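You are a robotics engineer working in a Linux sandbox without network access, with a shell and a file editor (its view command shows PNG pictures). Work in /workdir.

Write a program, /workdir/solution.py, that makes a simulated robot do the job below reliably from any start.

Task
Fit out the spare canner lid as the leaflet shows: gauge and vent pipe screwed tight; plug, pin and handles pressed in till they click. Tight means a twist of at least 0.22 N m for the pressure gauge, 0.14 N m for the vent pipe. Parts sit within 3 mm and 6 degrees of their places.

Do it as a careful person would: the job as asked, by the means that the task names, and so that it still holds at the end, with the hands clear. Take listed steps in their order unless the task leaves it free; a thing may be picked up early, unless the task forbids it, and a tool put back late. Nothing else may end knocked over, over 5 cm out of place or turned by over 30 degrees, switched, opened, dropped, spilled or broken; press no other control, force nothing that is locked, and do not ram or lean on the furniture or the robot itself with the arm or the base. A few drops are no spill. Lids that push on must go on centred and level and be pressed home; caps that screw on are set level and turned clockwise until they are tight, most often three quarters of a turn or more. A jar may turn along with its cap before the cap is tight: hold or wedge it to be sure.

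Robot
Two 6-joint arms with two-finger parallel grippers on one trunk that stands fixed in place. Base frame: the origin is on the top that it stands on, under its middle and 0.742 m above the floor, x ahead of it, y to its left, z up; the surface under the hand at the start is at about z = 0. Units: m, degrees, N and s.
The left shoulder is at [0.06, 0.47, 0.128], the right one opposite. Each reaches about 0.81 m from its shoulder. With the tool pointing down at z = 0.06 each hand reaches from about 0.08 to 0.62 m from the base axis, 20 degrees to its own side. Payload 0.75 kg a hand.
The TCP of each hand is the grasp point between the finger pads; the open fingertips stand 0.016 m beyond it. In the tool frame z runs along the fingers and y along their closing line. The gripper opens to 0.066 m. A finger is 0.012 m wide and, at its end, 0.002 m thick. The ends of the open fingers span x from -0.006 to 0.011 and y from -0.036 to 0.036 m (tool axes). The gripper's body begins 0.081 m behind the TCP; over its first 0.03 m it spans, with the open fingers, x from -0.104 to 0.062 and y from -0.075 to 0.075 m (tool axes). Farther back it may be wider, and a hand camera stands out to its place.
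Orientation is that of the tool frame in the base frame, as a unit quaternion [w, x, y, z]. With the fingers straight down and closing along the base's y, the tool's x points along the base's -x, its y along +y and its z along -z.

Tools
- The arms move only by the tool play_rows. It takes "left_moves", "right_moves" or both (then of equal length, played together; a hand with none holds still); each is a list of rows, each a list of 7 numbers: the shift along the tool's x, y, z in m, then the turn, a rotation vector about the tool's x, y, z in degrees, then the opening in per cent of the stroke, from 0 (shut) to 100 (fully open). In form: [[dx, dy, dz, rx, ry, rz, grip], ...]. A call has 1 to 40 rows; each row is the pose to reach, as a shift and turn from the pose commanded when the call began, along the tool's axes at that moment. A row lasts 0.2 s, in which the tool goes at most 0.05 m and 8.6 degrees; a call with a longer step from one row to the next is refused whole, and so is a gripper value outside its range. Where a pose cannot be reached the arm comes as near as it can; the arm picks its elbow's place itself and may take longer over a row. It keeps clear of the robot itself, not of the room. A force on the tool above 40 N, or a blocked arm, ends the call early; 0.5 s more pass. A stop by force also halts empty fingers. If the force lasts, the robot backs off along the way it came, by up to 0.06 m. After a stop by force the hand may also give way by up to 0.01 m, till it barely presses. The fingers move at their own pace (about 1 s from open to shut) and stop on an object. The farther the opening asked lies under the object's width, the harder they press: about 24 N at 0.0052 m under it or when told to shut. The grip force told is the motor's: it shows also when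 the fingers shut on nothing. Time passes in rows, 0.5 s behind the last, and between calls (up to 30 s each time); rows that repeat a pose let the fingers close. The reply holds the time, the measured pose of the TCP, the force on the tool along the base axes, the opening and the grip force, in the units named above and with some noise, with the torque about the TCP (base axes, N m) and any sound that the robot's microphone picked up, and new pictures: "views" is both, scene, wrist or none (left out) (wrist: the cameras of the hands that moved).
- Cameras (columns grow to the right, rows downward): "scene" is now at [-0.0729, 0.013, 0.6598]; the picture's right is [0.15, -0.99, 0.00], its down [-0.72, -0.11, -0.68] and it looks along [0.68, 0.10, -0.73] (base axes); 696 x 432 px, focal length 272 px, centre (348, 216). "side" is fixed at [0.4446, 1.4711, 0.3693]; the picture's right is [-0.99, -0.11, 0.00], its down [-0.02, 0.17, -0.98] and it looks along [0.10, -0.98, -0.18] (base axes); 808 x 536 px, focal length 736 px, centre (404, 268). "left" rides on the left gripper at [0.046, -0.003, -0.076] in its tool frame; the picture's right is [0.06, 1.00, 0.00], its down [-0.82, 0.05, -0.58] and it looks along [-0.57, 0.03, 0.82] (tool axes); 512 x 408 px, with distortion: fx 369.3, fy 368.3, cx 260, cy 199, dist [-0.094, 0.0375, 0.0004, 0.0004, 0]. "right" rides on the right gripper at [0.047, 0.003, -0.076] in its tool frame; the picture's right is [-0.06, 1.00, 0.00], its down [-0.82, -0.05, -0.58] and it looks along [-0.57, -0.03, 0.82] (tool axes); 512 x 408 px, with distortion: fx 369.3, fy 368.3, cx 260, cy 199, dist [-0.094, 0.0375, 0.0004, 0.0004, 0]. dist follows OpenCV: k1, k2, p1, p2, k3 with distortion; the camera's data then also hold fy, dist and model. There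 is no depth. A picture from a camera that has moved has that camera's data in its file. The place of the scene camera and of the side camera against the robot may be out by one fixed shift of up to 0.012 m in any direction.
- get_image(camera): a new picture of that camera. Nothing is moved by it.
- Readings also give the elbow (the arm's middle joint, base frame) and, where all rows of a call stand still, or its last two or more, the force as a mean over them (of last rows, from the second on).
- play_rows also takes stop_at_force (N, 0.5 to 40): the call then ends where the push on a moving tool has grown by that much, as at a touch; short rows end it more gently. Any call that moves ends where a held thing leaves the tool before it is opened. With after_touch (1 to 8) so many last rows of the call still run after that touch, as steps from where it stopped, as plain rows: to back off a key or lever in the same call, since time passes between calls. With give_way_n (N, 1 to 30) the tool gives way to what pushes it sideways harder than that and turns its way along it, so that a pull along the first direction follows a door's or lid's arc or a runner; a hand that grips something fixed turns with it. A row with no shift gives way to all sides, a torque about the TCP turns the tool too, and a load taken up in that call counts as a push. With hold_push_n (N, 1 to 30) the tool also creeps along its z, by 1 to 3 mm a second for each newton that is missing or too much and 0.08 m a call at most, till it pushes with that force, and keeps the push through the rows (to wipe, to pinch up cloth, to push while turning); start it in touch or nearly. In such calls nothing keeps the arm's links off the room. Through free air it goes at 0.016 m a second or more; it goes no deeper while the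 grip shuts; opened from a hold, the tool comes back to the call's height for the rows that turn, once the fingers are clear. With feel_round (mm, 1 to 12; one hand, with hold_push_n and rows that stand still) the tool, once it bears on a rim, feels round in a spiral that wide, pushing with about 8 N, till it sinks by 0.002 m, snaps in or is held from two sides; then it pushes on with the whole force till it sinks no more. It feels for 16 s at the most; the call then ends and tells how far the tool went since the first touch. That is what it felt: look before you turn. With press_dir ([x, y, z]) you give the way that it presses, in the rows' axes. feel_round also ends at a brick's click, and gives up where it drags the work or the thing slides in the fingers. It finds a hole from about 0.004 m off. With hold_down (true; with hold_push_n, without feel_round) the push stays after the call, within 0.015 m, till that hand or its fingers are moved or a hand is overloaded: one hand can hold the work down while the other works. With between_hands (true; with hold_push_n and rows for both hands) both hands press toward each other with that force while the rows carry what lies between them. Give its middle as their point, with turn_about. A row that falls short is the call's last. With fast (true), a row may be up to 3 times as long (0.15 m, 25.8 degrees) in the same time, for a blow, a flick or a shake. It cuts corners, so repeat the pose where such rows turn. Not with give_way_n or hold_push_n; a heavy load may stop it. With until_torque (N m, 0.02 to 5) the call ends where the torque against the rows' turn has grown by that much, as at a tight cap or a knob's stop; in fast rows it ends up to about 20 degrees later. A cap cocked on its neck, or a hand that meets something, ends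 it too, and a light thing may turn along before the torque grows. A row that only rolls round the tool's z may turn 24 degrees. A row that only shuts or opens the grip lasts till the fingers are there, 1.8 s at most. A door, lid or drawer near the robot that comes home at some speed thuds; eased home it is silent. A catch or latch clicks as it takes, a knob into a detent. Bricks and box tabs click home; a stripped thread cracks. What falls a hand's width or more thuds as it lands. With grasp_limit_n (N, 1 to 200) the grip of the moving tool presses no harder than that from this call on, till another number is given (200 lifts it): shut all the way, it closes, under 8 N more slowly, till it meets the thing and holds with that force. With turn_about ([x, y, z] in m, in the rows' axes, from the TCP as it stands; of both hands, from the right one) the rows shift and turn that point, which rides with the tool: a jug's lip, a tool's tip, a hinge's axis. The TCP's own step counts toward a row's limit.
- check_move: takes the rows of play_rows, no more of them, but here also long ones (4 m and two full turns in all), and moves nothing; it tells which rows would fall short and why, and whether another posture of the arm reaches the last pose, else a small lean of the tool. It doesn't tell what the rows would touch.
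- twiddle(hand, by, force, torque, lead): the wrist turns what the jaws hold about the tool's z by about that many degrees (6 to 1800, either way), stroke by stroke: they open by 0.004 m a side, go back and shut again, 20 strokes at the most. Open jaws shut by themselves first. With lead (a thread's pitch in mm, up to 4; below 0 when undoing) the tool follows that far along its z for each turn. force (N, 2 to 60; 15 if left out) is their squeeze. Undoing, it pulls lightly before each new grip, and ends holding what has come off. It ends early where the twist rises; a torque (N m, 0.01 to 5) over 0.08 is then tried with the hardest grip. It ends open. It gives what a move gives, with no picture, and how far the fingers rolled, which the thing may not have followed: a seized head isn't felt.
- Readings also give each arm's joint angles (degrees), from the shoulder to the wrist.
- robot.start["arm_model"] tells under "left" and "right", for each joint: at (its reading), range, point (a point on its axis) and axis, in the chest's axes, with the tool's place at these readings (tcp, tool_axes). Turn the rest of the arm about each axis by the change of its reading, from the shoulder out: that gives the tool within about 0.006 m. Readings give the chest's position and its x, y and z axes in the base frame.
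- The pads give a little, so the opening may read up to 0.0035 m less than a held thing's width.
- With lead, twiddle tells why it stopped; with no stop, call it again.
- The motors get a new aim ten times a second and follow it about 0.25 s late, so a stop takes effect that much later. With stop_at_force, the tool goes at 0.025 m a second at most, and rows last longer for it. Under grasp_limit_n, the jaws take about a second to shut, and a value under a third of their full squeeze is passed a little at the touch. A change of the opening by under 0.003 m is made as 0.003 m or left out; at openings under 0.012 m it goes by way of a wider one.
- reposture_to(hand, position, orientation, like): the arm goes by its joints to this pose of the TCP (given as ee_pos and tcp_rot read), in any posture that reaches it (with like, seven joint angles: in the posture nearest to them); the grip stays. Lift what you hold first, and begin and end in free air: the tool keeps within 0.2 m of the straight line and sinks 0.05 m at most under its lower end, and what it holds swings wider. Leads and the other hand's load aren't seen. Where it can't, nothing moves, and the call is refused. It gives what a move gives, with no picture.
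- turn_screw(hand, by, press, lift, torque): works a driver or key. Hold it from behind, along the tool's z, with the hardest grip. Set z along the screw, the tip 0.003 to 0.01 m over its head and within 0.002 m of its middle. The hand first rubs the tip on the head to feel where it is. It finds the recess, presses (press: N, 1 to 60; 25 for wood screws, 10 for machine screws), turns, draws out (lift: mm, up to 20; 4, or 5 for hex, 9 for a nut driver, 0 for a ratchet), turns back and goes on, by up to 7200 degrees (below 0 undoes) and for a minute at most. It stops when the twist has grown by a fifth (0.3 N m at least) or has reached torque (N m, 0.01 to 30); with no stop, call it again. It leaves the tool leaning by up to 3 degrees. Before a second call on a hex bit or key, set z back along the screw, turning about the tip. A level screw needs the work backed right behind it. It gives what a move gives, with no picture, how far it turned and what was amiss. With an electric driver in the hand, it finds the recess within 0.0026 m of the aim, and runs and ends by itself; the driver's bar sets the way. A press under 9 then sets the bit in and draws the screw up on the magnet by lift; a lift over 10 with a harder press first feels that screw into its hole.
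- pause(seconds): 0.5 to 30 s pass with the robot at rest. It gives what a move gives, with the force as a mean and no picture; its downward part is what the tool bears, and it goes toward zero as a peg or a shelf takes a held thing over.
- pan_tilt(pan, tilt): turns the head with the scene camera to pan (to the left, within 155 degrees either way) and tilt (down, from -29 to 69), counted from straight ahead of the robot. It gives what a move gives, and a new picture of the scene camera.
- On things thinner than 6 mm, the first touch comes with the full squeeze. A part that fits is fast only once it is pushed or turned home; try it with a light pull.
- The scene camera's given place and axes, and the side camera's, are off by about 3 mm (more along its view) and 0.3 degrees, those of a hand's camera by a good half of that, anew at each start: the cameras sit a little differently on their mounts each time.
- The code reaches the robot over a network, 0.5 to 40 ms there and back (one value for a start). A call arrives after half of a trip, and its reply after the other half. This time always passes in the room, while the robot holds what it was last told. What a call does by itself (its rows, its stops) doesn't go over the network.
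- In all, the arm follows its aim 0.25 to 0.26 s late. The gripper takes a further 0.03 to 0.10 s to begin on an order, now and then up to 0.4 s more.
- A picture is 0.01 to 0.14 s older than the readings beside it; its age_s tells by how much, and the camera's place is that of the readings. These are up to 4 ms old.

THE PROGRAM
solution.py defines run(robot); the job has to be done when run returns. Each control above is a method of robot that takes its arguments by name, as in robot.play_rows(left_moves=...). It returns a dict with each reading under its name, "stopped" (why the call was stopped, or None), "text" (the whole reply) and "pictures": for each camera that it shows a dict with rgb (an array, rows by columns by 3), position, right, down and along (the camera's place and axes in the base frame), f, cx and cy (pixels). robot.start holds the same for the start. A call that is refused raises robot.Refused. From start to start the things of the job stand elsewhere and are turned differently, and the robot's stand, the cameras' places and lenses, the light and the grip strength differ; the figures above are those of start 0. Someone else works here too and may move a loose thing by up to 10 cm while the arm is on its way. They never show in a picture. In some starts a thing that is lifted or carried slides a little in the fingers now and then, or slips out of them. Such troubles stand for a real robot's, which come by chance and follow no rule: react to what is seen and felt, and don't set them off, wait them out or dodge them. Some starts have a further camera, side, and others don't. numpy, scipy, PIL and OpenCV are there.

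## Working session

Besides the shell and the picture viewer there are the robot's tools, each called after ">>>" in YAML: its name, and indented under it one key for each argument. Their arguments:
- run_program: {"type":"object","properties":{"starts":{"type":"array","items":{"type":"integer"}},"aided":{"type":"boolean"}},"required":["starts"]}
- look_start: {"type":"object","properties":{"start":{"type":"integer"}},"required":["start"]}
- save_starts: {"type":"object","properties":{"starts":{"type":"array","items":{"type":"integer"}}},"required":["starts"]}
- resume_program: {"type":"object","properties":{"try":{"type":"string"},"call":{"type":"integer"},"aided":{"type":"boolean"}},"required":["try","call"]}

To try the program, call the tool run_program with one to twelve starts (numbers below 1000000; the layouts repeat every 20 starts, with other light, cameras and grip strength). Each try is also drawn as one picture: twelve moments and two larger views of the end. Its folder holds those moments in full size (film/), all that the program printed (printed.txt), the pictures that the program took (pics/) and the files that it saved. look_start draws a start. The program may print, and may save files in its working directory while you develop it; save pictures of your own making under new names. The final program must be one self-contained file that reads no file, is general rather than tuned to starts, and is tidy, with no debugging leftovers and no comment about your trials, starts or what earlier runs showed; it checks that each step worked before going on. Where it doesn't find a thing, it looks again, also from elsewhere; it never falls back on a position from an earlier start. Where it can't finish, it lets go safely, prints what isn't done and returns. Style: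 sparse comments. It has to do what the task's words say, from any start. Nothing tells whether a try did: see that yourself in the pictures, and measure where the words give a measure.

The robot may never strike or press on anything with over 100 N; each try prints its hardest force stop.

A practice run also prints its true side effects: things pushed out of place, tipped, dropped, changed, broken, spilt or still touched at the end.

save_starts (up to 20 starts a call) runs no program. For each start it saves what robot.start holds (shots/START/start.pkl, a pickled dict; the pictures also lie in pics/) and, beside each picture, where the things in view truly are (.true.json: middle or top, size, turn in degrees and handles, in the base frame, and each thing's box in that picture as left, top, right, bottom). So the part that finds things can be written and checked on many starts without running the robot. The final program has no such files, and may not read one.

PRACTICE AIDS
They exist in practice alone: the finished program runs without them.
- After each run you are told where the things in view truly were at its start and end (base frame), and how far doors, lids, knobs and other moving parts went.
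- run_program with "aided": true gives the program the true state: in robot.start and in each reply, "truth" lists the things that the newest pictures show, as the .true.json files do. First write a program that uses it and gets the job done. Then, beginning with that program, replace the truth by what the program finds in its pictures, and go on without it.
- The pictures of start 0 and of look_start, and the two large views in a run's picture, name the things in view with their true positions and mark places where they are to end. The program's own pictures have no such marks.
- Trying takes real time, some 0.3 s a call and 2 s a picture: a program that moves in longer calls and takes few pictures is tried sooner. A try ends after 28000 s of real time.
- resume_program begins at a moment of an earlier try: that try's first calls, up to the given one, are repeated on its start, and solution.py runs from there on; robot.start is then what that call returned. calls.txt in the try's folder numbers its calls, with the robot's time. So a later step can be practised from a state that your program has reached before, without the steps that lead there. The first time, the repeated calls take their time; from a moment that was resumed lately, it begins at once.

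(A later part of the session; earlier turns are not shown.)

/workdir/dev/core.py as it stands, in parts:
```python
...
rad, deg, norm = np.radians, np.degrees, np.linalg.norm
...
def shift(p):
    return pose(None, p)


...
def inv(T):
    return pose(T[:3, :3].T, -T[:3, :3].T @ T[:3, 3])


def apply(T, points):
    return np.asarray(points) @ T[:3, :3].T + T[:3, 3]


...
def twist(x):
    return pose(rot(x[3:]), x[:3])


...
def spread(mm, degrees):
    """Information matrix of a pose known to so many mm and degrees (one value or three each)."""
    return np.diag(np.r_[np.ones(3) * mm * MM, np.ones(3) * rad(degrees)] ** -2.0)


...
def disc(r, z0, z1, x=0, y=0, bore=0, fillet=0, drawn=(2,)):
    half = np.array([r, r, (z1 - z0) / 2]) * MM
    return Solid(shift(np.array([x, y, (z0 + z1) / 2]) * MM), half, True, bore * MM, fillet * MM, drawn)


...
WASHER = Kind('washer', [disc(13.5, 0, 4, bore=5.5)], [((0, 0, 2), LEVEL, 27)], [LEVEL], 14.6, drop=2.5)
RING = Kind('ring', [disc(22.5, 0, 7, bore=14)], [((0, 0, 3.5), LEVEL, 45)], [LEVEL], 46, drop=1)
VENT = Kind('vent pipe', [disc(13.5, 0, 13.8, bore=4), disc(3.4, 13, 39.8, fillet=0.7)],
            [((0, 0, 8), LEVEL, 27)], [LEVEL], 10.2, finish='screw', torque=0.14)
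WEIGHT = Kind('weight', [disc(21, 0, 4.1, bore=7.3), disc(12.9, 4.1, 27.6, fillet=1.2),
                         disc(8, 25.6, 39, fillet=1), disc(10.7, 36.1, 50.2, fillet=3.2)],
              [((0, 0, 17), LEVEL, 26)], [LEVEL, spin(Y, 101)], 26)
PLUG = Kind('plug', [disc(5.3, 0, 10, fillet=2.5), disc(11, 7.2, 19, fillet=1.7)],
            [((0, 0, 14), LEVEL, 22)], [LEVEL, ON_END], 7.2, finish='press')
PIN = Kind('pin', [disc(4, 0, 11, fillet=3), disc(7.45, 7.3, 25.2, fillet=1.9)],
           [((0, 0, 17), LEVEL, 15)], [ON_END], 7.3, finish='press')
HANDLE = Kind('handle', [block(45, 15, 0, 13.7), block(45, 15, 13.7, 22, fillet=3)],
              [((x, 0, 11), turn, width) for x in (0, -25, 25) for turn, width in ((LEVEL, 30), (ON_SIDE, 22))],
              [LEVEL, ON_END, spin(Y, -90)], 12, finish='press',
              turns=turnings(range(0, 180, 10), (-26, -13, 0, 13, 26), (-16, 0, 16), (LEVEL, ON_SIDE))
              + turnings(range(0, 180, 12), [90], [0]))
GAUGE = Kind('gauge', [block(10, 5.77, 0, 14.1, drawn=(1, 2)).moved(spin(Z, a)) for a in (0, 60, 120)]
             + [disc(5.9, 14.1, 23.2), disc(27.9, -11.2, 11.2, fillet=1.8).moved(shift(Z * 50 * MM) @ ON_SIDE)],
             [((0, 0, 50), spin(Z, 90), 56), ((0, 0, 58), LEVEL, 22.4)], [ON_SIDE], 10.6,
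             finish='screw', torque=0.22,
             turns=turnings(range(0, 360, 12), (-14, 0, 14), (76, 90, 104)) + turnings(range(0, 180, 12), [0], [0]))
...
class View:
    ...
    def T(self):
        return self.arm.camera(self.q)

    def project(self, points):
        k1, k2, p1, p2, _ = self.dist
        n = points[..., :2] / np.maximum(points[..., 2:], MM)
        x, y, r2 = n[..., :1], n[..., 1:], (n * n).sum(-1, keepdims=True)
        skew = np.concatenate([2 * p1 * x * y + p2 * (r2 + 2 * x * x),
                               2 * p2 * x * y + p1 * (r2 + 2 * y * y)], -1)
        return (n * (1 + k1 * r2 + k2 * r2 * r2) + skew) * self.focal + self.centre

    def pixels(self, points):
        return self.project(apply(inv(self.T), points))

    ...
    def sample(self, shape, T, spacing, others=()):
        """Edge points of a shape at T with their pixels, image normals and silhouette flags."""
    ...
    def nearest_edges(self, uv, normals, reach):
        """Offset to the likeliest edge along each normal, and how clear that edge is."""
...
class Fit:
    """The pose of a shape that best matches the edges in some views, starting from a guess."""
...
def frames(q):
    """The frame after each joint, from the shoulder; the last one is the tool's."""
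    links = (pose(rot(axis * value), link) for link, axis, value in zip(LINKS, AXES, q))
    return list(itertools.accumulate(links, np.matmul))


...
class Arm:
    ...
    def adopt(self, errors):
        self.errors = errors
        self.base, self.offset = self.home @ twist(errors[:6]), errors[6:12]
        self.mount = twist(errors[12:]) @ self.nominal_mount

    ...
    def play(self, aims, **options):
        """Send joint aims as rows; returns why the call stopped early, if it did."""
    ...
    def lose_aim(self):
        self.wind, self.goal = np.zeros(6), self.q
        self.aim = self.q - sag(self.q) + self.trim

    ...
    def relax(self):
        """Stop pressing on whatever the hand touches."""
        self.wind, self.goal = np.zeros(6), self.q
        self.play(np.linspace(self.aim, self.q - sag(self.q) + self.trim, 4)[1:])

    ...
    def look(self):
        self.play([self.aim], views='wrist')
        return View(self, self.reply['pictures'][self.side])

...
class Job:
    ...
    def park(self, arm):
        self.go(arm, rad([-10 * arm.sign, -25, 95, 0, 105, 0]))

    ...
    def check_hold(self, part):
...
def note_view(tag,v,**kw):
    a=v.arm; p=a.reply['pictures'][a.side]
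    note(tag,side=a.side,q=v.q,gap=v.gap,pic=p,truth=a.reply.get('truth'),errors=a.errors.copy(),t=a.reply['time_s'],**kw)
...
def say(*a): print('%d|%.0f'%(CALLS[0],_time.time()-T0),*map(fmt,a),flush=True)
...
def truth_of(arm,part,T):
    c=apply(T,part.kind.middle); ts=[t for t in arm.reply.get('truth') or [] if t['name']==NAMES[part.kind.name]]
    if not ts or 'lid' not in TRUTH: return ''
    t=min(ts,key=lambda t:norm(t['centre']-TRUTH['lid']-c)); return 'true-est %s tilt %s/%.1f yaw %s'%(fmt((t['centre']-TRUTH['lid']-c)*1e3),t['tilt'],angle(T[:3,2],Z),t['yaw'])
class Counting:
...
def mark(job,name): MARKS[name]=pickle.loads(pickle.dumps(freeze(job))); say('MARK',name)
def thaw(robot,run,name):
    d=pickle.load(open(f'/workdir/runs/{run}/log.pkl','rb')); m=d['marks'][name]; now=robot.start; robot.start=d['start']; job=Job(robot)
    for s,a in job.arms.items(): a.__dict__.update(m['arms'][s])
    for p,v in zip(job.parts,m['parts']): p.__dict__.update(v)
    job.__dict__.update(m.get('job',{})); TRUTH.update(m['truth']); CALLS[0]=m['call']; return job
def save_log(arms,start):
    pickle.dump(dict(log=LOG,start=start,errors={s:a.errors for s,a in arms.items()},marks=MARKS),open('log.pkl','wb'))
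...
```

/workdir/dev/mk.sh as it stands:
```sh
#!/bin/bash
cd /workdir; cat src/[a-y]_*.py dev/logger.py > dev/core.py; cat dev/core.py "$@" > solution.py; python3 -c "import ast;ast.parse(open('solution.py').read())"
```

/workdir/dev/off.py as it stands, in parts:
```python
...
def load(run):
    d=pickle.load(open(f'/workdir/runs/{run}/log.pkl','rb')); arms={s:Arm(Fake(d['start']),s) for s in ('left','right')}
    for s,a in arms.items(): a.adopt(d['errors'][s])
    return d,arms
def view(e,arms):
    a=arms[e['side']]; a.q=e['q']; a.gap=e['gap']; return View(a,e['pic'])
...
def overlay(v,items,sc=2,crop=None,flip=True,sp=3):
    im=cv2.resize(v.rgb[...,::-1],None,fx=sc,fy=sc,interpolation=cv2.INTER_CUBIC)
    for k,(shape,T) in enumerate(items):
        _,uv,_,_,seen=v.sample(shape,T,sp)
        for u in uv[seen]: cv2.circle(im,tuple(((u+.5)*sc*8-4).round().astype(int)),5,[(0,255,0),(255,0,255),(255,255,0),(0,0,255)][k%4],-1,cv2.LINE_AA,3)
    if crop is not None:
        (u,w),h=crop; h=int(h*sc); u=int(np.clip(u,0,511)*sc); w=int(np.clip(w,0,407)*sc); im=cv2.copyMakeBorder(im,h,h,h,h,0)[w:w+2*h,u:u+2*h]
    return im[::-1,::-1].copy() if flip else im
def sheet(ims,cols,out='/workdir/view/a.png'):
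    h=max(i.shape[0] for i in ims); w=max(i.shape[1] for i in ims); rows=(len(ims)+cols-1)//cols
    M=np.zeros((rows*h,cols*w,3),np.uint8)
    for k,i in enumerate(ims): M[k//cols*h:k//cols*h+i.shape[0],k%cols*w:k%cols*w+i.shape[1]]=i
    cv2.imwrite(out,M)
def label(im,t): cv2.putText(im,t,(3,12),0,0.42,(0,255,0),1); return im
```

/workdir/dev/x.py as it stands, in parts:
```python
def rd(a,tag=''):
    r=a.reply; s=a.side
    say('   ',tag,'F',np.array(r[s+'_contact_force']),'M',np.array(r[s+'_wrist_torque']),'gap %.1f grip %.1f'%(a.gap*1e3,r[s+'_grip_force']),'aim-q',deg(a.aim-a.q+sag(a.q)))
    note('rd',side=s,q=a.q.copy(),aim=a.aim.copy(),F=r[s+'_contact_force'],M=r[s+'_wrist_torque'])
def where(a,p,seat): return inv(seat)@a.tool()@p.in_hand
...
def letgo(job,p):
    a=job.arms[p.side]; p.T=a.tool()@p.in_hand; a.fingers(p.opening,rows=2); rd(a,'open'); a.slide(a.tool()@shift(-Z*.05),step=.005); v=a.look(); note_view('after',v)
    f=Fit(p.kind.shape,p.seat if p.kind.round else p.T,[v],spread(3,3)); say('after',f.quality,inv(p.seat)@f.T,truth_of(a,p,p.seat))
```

>>> resume_program:
  try: "019_start4"
  call: 324
  aided: true

```text
start 4: the program ran to its end; ended at 826 s after 46 calls; force stops 0; side effects: none; picture: runs/020_start4/film.png
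truly, at the start (base frame, m): gauge washer middle [0.395, -0.315, 0.022], turned -90.0 degrees; regulator weight middle [0.432, 0.265, 0.037], turned -94.0 degrees; weight ring middle [0.32, 0.23, 0.024], turned -90.0 degrees; weight ring middle [0.32, 0.315, 0.024], turned -90.0 degrees; pressure gauge middle [0.484, -0.172, 0.019], turned -128.0 degrees; vent pipe middle [0.107, 0.123, 0.01], turned -37.0 degrees; safety plug middle [0.442, -0.314, 0.022], turned -146.0 degrees; lock pin middle [0.321, -0.286, 0.02], turned 61.0 degrees; lid handle middle [0.18, 0.281, 0.023], turned 71.0 degrees; lid handle middle [0.185, -0.336, 0.023], turned -40.0 degrees; spare canner lid middle [0.295, -0.005, 0.042], turned -90.0 degrees; canner board middle [0.305, -0.005, 0.016], turned -90.0 degrees; canner leaflet middle [0.575, 0.215, 0.133], turned -90.0 degrees
truly, at the end (base frame, m): gauge washer middle [0.294, -0.005, 0.058], turned -39.0 degrees; regulator weight middle [0.432, 0.265, 0.037], turned -94.0 degrees; weight ring middle [0.32, 0.23, 0.024], turned -90.0 degrees; weight ring middle [0.32, 0.315, 0.024], turned -90.0 degrees; pressure gauge middle [0.295, -0.006, 0.099], turned -126.0 degrees; vent pipe middle [0.333, 0.086, 0.061], turned 101.0 degrees; safety plug middle [0.442, -0.314, 0.022], turned -146.0 degrees; lock pin middle [0.323, -0.287, 0.02], turned -14.0 degrees; lid handle middle [0.18, 0.281, 0.023], turned 71.0 degrees; lid handle middle [0.185, -0.336, 0.023], turned -40.0 degrees; spare canner lid middle [0.295, -0.006, 0.042], turned -90.0 degrees; canner board middle [0.305, -0.005, 0.016], turned -90.0 degrees; canner leaflet middle [0.575, 0.215, 0.133], turned -90.0 degrees; press leaflet middle [0.504, 0.325, -0.184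], turned -90.0 degrees; separator board middle [0.165, 0.135, -0.311], turned -90.0 degrees
326|63 gauge 0.67 [0.0 -0.4 -0.7 -0.1 -0.3 54.7] true-est (0.22 -0.53 0.31) tilt 0/0.4 yaw -126.0
326|64 vent pipe plan 4.40 (0, 75, 6, 0)
329|72 pre 0.59 0.60 [-0.0 0.0 -0.5 0.3 -0.6 0.0] [-0.1 0.0 -0.5 0.2 -0.6 0.0]
338|80 grip True [-0.2 -0.2 0.1 -0.5 -0.2 0.5] [0.2 -1.5 0.1 -0.0 -0.0 0.1] 25.70 27.00 32.30
340|84 held 0.36 215 [-0.1 -0.5 0.5 0.1 -1.1 -0.4] 25.70 true-est (0.35 1.82 0.65) tilt 110/110.5 yaw -38.0
343|98 held 0.42 216 [-0.2 -0.3 0.1 0.0 -2.7 -0.3] 25.70 true-est (1.65 0.88 -0.91) tilt 0/2.7 yaw 141.0
343|98 lid 0.50 366 (0.67 0.24 0.05)
355|112 settled True [-0.1 0.1 11.3 0.4 0.2 -0.0]
355|112      F (1.20 0.00 -2.40) M (0.05 0.01 -0.05) gap 25.7 grip 31.4 aim-q (-0.16 -0.80 -0.18 -0.15 -0.21 0.13)
355|112 MARK vent hover
357|120 peek true-est (2.00 0.00 11.80) tilt 2/0.0 yaw 142.0
358|121   to 8.3 [0.1 -1.6 10.9 -0.4 -0.2 0.2]
358|121      F (1.20 0.10 3.70) M (0.08 0.09 -0.04) gap 25.7 grip 32.2 aim-q (-0.16 0.45 0.38 0.03 -0.01 0.26)
359|124   to 5.3 [-0.2 -1.9 10.9 -0.7 0.1 0.1]
359|124      F (0.20 1.10 7.60) M (0.08 0.03 0.00) gap 25.7 grip 31.5 aim-q (-0.17 0.80 0.43 0.10 -0.27 0.27)
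360|126   to 2.3 [-0.4 -2.0 10.9 -0.8 0.3 0.3]
360|126      F (1.70 0.10 6.80) M (0.03 0.16 -0.05) gap 25.7 grip 32.2 aim-q (-0.19 1.14 0.30 0.31 -0.38 0.38)
361|129   to 0.0 [-0.6 -2.3 10.8 -0.9 0.8 0.1]
361|129      F (-0.60 0.90 10.00) M (0.07 0.12 0.01) gap 25.7 grip 32.2 aim-q (-0.22 1.13 0.50 0.56 -0.85 0.43)
363|134 peek true-est (3.00 -1.00 9.80) tilt 2/0.0 yaw 142.0
363|134 MARK vent down
365|138     open F (2.80 -1.80 -2.20) M (-0.11 0.02 -0.02) gap 40.7 grip 0.0 aim-q (-0.12 -0.30 -0.24 -0.13 0.11 -0.22)
367|144 after 0.25 [0.2 0.4 0.3 -0.3 -0.5 0.0] true-est (38.00 19.00 -14.20) tilt 119/0.0 yaw 101.0
369|148 peek true-est (38.00 19.00 -14.20) tilt 119/0.0 yaw 101.0
370|153 MARK vent stands
```

```bash
cd /workdir/dev && cat > v4.py <<'E'
from off import *
d,arms=load(sys.argv[1]); tags=sys.argv[2].split(','); sc=float(sys.argv[3]); cols=int(sys.argv[4]); h=int(sys.argv[5]) if len(sys.argv)>5 else 0
K={k.name:k for k in (WASHER,RING,VENT,WEIGHT,PLUG,PIN,HANDLE,GAUGE)}
ims=[]
for k,e in enumerate(d['log']):
    if 'pic' in e and (e['tag'] in tags or str(k) in tags or tags==['all']):
        arms[e['side']].adopt(e['errors']); v=view(e,arms); items=[]; crop=None
        if 'T' in e and 'kind' in e:
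            items=[(K[e['kind']].shape,e['T'])]
            if h: crop=(v.pixels(apply(e['T'],K[e['kind']].middle)),h)
        elif 'point' in e and h: crop=(v.pixels(e['point']),h)
        elif h: crop=((256,204),h)
        ims.append(label(overlay(v,items,sc,crop,sp=5),'%d %s %s %.1f'%(k,e['tag'],e['side'],e['gap']*1e3)))
sheet(ims,cols); print([(k,e['tag']) for k,e in enumerate(d['log']) if 'pic' in e])
E
python3 v4.py 020_start4 pre,held,peek,after 2.2 3 120
```

```text
[(0, 'round'), (1, 'pre'), (2, 'held'), (3, 'held'), (5, 'peek'), (10, 'peek'), (12, 'after'), (13, 'peek')]
```

View /workdir/view/a.png

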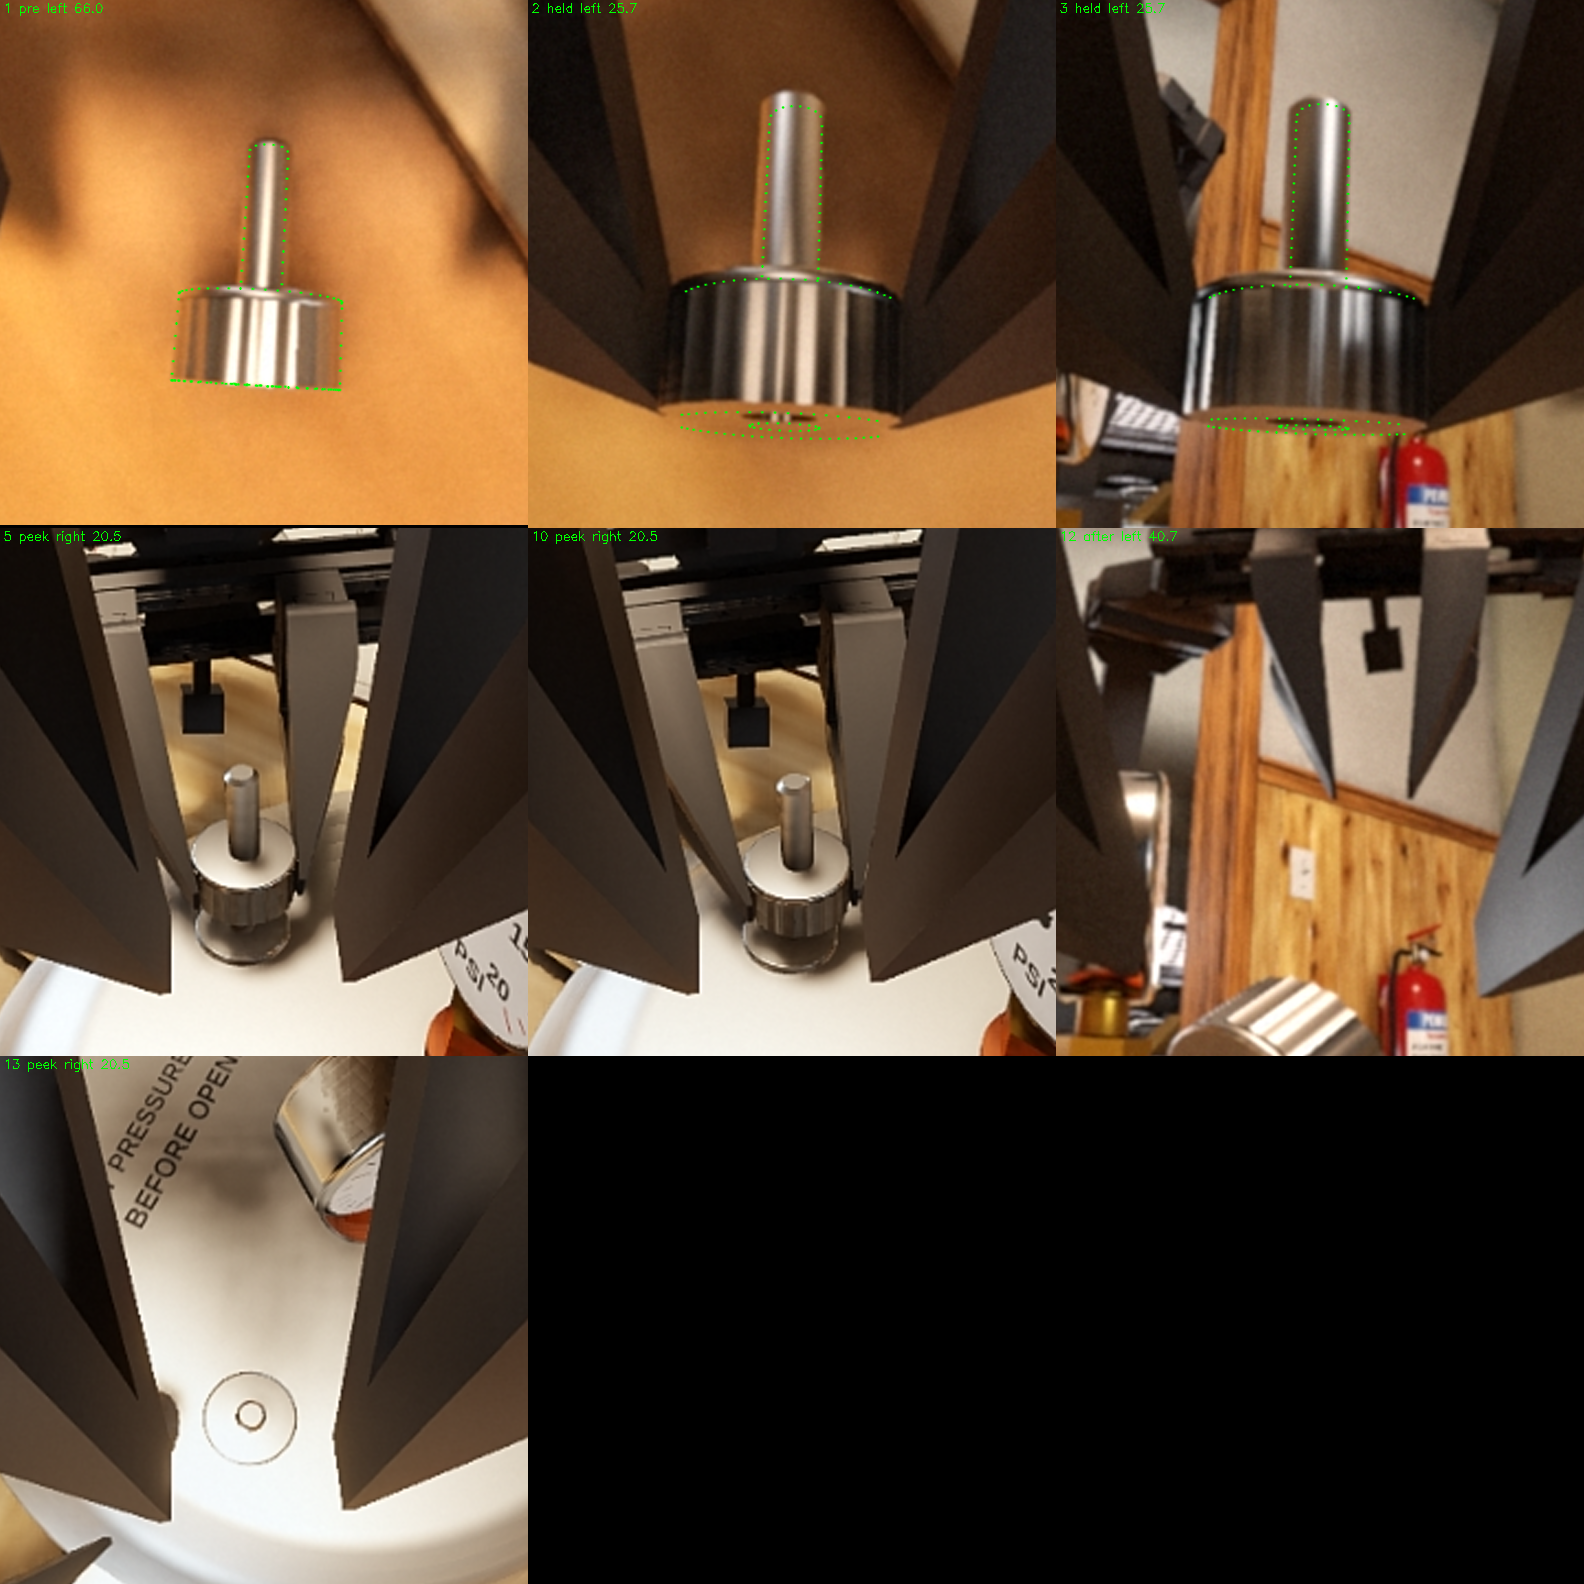

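```bash
cd /workdir && cat >> dev/x.py <<'E'
def words(a): print('   >>',[l for l in a.reply['text'].split('\n') if not l.startswith(('left_','right_','chest','time','head'))])
def feel(a,push,wide=None,rows=3,**kw):
    d=(a.shoulder@frames(a.aim)[-1])[:3,:3].T@-Z; t=a.reply['time_s']
    if wide: kw['feel_round']=wide
    a.play([a.aim]*rows,hold_push_n=push,press_dir=d.tolist(),**kw); a.lose_aim(); say('felt',a.reply['time_s']-t); words(a); rd(a)
E
cat > dev/t9.py <<'E'
def run(robot):
    robot=Counting(robot); job=thaw(robot,'020_start4','vent down')
    try: run2(robot,job)
    finally: save_log(job.arms,robot.start)
def run2(robot,job):
    L=job.arms['left']; R=job.arms['right']; p=job.parts[2]
    L.relax(); say(where(L,p,p.seat)); feel(L,8,5); say(where(L,p,p.target)); note_view('peek',R.look()); say(truth_of(R,p,p.seat)); job.check_hold(p)
    mark(job,'vent down'); letgo(job,p); note_view('peek',R.look()); say(truth_of(R,p,p.seat)); job.park(R); mark(job,'vent stands')
E
dev/mk.sh dev/x.py dev/t9.py
```

```text
(no output)
```

>>> resume_program:
  try: "020_start4"
  call: 363
  aided: true

```text
start 4: the program ran to its end; ended at 830 s after 9 calls; force stops 0; side effects: none; picture: runs/021_start4/film.png
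truly, at the start (base frame, m): gauge washer middle [0.395, -0.315, 0.022], turned -90.0 degrees; regulator weight middle [0.432, 0.265, 0.037], turned -94.0 degrees; weight ring middle [0.32, 0.23, 0.024], turned -90.0 degrees; weight ring middle [0.32, 0.315, 0.024], turned -90.0 degrees; pressure gauge middle [0.484, -0.172, 0.019], turned -128.0 degrees; vent pipe middle [0.107, 0.123, 0.01], turned -37.0 degrees; safety plug middle [0.442, -0.314, 0.022], turned -146.0 degrees; lock pin middle [0.321, -0.286, 0.02], turned 61.0 degrees; lid handle middle [0.18, 0.281, 0.023], turned 71.0 degrees; lid handle middle [0.185, -0.336, 0.023], turned -40.0 degrees; spare canner lid middle [0.295, -0.005, 0.042], turned -90.0 degrees; canner board middle [0.305, -0.005, 0.016], turned -90.0 degrees; canner leaflet middle [0.575, 0.215, 0.133], turned -90.0 degrees
truly, at the end (base frame, m): gauge washer middle [0.294, -0.005, 0.058], turned -38.0 degrees; regulator weight middle [0.432, 0.265, 0.037], turned -94.0 degrees; weight ring middle [0.32, 0.23, 0.024], turned -90.0 degrees; weight ring middle [0.32, 0.315, 0.024], turned -90.0 degrees; pressure gauge middle [0.295, -0.005, 0.099], turned -126.0 degrees; vent pipe middle [0.295, 0.067, 0.079], turned 147.0 degrees; safety plug middle [0.442, -0.314, 0.022], turned -146.0 degrees; lock pin middle [0.323, -0.287, 0.02], turned -14.0 degrees; lid handle middle [0.18, 0.281, 0.023], turned 71.0 degrees; lid handle middle [0.185, -0.336, 0.023], turned -40.0 degrees; spare canner lid middle [0.295, -0.005, 0.042], turned -90.0 degrees; canner board middle [0.305, -0.005, 0.016], turned -90.0 degrees; canner leaflet middle [0.575, 0.215, 0.133], turned -90.0 degrees; press leaflet middle [0.504, 0.325, -0.184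], turned -90.0 degrees; separator board middle [0.165, 0.135, -0.311], turned -90.0 degrees
364|79 [1.4 -2.2 10.9 -1.1 0.4 45.3]
365|101   STOPPED stopped in row 3 (left hand): it sank and bears again, or is held from two sides; the commanded pose is now the measured one
365|101 felt 8.60
   >> ["left joints allow a turn about the tool's z of: [30.0, -310.0]", 'the left tool went since the first touch: [-0.0033, 0.002, -0.0068]', 'stopped in row 3 (left hand): it sank and bears again, or is held from two sides; the commanded pose is now the measured one']
365|101      F (-2.00 0.90 0.70) M (0.14 0.05 0.06) gap 25.7 grip 32.1 aim-q (-0.15 -0.34 -0.18 -0.01 -0.11 -0.13)
365|101 [-2.0 0.5 4.2 -1.6 1.6 0.9]
366|104 true-est (0.00 0.00 3.80) tilt 0/0.0 yaw 147.0
367|106 held 0.48 215 [0.3 0.6 -0.3 0.1 -2.1 -0.5] 25.70 true-est (0.91 0.26 -0.53) tilt 0/4.0 yaw 147.0
367|106 MARK vent down
368|108     open F (-1.10 0.60 -0.20) M (0.07 -0.05 0.10) gap 40.7 grip 0.1 aim-q (-0.16 -0.36 -0.17 0.02 -0.20 -0.22)
370|111 after 0.43 [1.3 0.9 0.7 -2.4 0.5 -0.0] true-est (0.00 0.00 3.80) tilt 0/0.0 yaw 147.0
371|112 true-est (0.00 0.00 3.80) tilt 0/0.0 yaw 147.0
372|116 MARK vent stands
```

```bash
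cd /workdir/dev && cat dims.py; python3 v4.py 021_start4 held,peek,after 2.2 2 150
```

```text
from off import *
from scipy.optimize import least_squares
def hexnut(af,z0,z1): return [block(af/2,af/2/3**.5,z0,z1,drawn=(1,2)).moved(spin(Z,a)) for a in (0,60,120)]
def hexnut2(af,z0,z1): return placed(hexnut(af,z0,z1),spin(Z,30))
M={'vent pipe':([13.5,15,4,3.5,40,.7],lambda p:[disc(p[0],0,p[1],bore=p[2],fillet=p[5]),disc(p[3],p[1]-1,p[4],fillet=.7)]),
'safety plug':([5,8,11,19,1.2],lambda p:[disc(p[0],0,p[1]+2,fillet=1.5),disc(p[2],p[1],p[3],fillet=p[4])]),
'lock pin':([3.7,8,7.5,25,1.5,2.5],lambda p:[disc(p[0],0,p[1]+3,fillet=p[5]),disc(p[2],p[1],p[3],fillet=p[4])]),
'regulator weight':([21,4.5,6.5,12.5,28,8.5,36,10.5,50,3],lambda p:[disc(p[0],0,p[1],bore=p[2]),disc(p[3],p[1],p[4],fillet=1.2),disc(p[5],p[4]-2,p[6]+3,fillet=1),disc(p[7],p[6],p[8],fillet=p[9])]),
'lid handle':([45,15,14,22,3,45,15],lambda p:[block(p[0],p[1],0,p[2]),block(p[5],p[6],p[2],p[3],fillet=p[4])]),
'pressure gauge':([19,15,5.5,28,11,50,1],lambda p:HEX(p[0],0,p[1])+[disc(p[2],p[1],p[5]-p[3]+1),disc(p[3],-p[4],p[4],fillet=p[6]).moved(shift(Z*p[5]*MM)@spin(X,90))]),
'gauge washer':([13.5,4,5.3],lambda p:[disc(p[0],0,p[1],bore=p[2])]),
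}
HEX=hexnut
def dirs(n):
    k=np.arange(n)+.5; z=1-2*k/n; a=k*2.39996; return np.c_[np.sqrt(1-z*z)*np.cos(a),np.sqrt(1-z*z)*np.sin(a),z]
def turns(name,tilt):
    if name=='pressure gauge': return [(spin(Z,a)@spin(X,t)@spin(Z,r))[:3,:3] for a in range(0,360,12) for t in (78,90,102) for r in (-12,0,12)]
    if name=='lid handle': return [(spin(Z,a)@spin(Y,t)@spin(X,r+r0))[:3,:3] for a in range(0,360 if tilt>60 else 180,10) for t in (-12,0,12) for r in (-10,0,10) for r0 in ([90] if tilt>60 else [0])]
    return [turn_onto(Z,d) for d in dirs(300) if abs(angle(d,Z)-tilt)<12]
name=sys.argv[1]; p0,make=M[name]; p=np.array(p0,float); H={'vent pipe':40,'safety plug':19,'lock pin':25,'regulator weight':50,'lid handle':22,'pressure gauge':78,'gauge washer':4}[name]
if len(sys.argv)>3: HEX=hexnut2
inst=[]
for run in sys.argv[2].split(','):
    d,arms=load(run); lid=[np.array(t['centre']) for t in d['start']['truth'] if t['name']=='spare canner lid'][0]*[1,1,0]
    for t in d['start']['truth']:
        if t['name']!=name: continue
        c=np.array(t['centre'])-lid; vs=[view(e,arms) for e in d['log'] if e['tag']==name]; vs=[v for v in vs if norm(v.T[:3,3]-c)<.22]
        if len(vs)<2: continue
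        sh=placed(make(p),shift(-Z*H/2*MM)); t0=time.time()
        fits=[Fit(sh,T,vs,spread(5,10),slop=1.5) for T in search(sh,turns(name,t['tilt']),vs,c,[.006]*3)]; f=max(fits,key=lambda f:f.quality)
        print(run,[round(f.quality,2) for f in fits],((f.T[:3,3]-c)*1e3).round(1),t['tilt'],angle(f.T[:3,2],Z).round(1),round(time.time()-t0,1)); inst.append([vs,f.T@shift(-Z*H/2*MM),np.zeros((len(vs),2))])
n=len(p)
for it in range(8):
    rows=[];rhs=[]; N=n+sum(6+2*len(i[0]) for i in inst); o=n
    sh=make(p)
    for vs,T,dr in inst:
        for j,v in enumerate(vs):
            Mx=inv(v.T)@T; eye=inv(Mx)[:3,3]; pts,uv,nr,outer,seen=v.sample(sh,T,2); pts,uv,nr=pts[seen],uv[seen],nr[seen]
            off,cl=v.nearest_edges(uv+dr[j],nr,4 if it<4 else 2); w=np.sqrt(cl/(1+(off/.8)**2))
            J=np.zeros((len(uv),N))
            for k in range(n):
                q=p.copy(); q[k]+=.05; p2,uv2,_,_,_=v.sample(make(q),T,2); from scipy.spatial import cKDTree
                dd,ii=cKDTree(p2).query(pts); J[:,k]=np.where(dd<.00012,((uv2[ii]-uv)*nr).sum(1)/.05,0)
            for k in range(6): J[:,o+k]=((v.project(apply(Mx@twist(np.eye(6)[k]*1e-5),pts))-uv)*nr).sum(1)/1e-5
            J[:,o+6+2*j:o+8+2*j]=nr; rows.append(J*w[:,None]); rhs.append(off*w)
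        o+=6+2*len(vs)
    A=np.vstack(rows); b=np.concatenate(rhs); pr=np.r_[np.full(n,1.),np.concatenate([np.r_[np.diag(spread(3,3)),np.full(2*len(i[0]),2.)] for i in inst])]
    cur=np.r_[p-p0,np.concatenate([np.r_[np.zeros(6),i[2].ravel()] for i in inst])]
    Hs=A.T@A+np.diag(pr); x=np.linalg.solve(Hs,A.T@b-pr*cur); p+=x[:n]; o=n
    for i in inst: i[1]=i[1]@twist(x[o:o+6]); i[2]+=x[o+6:o+6+2*len(i[0])].reshape(-1,2); o+=6+2*len(i[0])
print(name,p.round(2),np.sqrt(np.diag(np.linalg.inv(Hs))[:n]).round(2),'slop',np.abs(np.vstack([i[2] for i in inst])).mean().round(2))
h={'lid handle':130,'pressure gauge':110,'regulator weight':80}.get(name,55)
ims=[overlay(v,[(make(p),shift(v.T[:3,:2]@dr[j]*norm(v.T[:3,3]-T[:3,3])/369)@T)],150/h,(v.pixels(apply(T,Z*H/2*MM)),h),sp=4) for vs,T,dr in inst for j,v in enumerate(vs)]
sheet(ims[:6],6,'view/d_%s.png'%name.split()[1])
[(1, 'peek'), (2, 'held'), (4, 'after'), (5, 'peek')]
```

View /workdir/view/a.png

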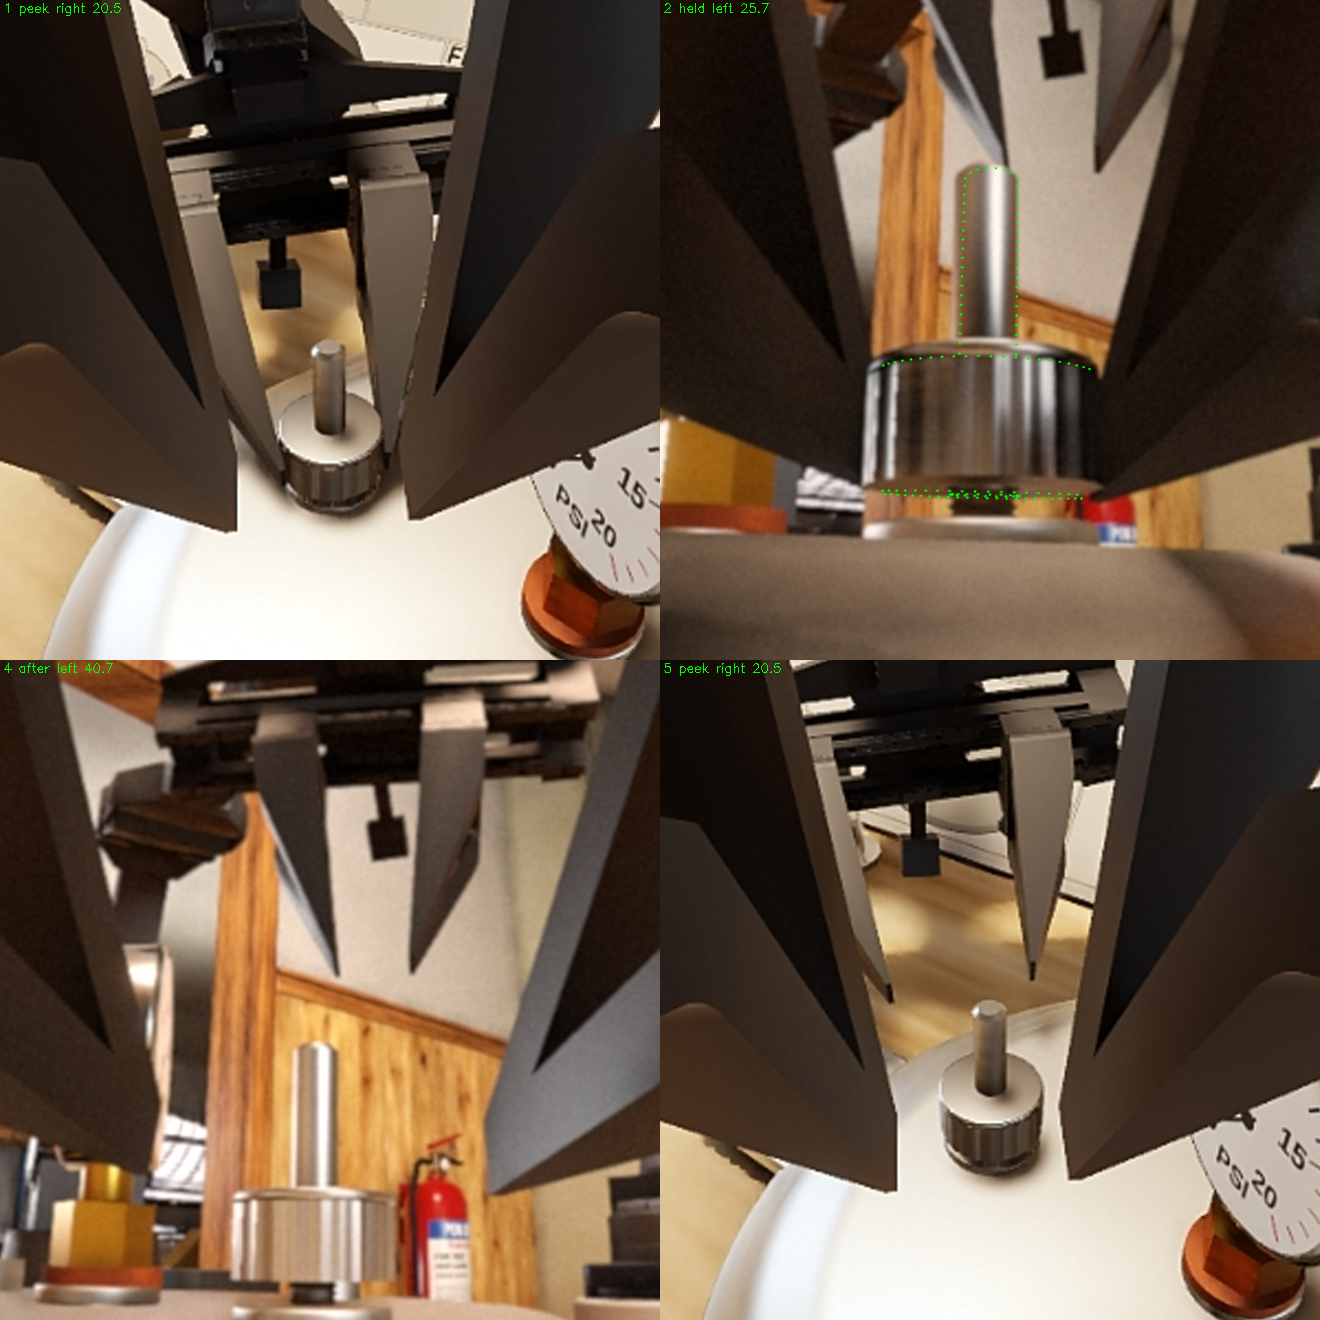

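```bash
cd /workdir/dev && cat > dims2.py <<'E'
from off import *
from scipy.spatial import cKDTree
def getview(run,k,cache={}):
    d,arms=load(run); e=d['log'][k]; arms[e['side']].adopt(e['errors']); return view(e,arms),e
def fitdims(make,p0,inst,mid,h,free=1.):
    p=np.array(p0,float); n=len(p)
    inst=[[vs,max((Fit(make(p),T@shift(o),vs,spread(3,4),(12,8,6,4,3),slop=1.5) for o in np.r_[[[0,0,0]],np.eye(3),-np.eye(3)]*1.5e-3),key=lambda f:f.quality).T,np.zeros((len(vs),2))] for vs,T in inst]
    for it in range(8):
        rows=[];rhs=[]; N=n+sum(6+2*len(i[0]) for i in inst); o=n; sh=make(p)
        for vs,T,dr in inst:
            for j,v in enumerate(vs):
                Mx=inv(v.T)@T; pts,uv,nr,outer,seen=v.sample(sh,T,2); pts,uv,nr=pts[seen],uv[seen],nr[seen]
                off,cl=v.nearest_edges(uv+dr[j],nr,3 if it<4 else 2); w=np.sqrt(cl/(1+(off/.8)**2)); J=np.zeros((len(uv),N))
                for k in range(n):
                    q=p.copy(); q[k]+=.05; p2,uv2,_,_,_=v.sample(make(q),T,2); dd,ii=cKDTree(p2).query(pts); J[:,k]=np.where(dd<.00012,((uv2[ii]-uv)*nr).sum(1)/.05,0)
                for k in range(6): J[:,o+k]=((v.project(apply(Mx@twist(np.eye(6)[k]*1e-5),pts))-uv)*nr).sum(1)/1e-5
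                J[:,o+6+2*j:o+8+2*j]=nr; rows.append(J*w[:,None]); rhs.append(off*w)
            o+=6+2*len(vs)
        A=np.vstack(rows); b=np.concatenate(rhs); pr=np.r_[np.ones(n)*free,np.concatenate([np.r_[np.diag(spread(3,3)),np.full(2*len(i[0]),2.)] for i in inst])]
        cur=np.r_[p-p0,np.concatenate([np.r_[np.zeros(6),i[2].ravel()] for i in inst])]
        Hs=A.T@A+np.diag(pr); x=np.linalg.solve(Hs,A.T@b-pr*cur); p+=x[:n]; o=n
        for i in inst: i[1]=i[1]@twist(x[o:o+6]); i[2]+=x[o+6:o+6+2*len(i[0])].reshape(-1,2); o+=6+2*len(i[0])
    print(p.round(2),np.sqrt(np.diag(np.linalg.inv(Hs))[:n]).round(2),[round(Fit(make(p),T,vs,spread(1,1),(3,2),slop=1.5).quality,2) for vs,T,_ in inst])
    ims=[overlay(v,[(make(p),shift(v.T[:3,:2]@dr[j]*norm(v.T[:3,3]-T[:3,3])/369)@T)],200/(h*369/norm(v.T[:3,3]-T[:3,3])),(v.pixels(apply(T,mid)),h*369/norm(v.T[:3,3]-T[:3,3])),sp=4) for vs,T,dr in inst for j,v in enumerate(vs)]
    sheet(ims[:12],4); return inst
if __name__=='__main__':
    S=shift((0,.072,.0593)); inst=[]
    for run,k in (('020_start4',1),('020_start4',2),('020_start4',3),('021_start4',2)):
        v,e=getview(run,k); inst.append(([v],e['T']))
    inst.append(([getview('021_start4',k)[0] for k in (4,5)],S))
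    fitdims(lambda p:[disc(p[0],0,p[1],bore=p[2]),disc(p[6],p[1]-2,p[7],fillet=p[8]),disc(p[3],p[1]-1,p[4],fillet=p[5])],[13.5,13.8,4,3.7,40,1.2,13.3,15,1.2],inst,Z*.02,.028,free=np.array([1e3,1,1,1,1,1,1,1,1]))
E
python3 dims2.py
```

```text
[13.46 13.95  3.37  3.88 39.83  1.15 13.23 14.73 -0.18] [0.03 0.06 0.27 0.02 0.2  0.36 0.19 0.08 0.39] [np.float64(0.58), np.float64(0.59), np.float64(0.69), np.float64(0.61), np.float64(0.63)]
```

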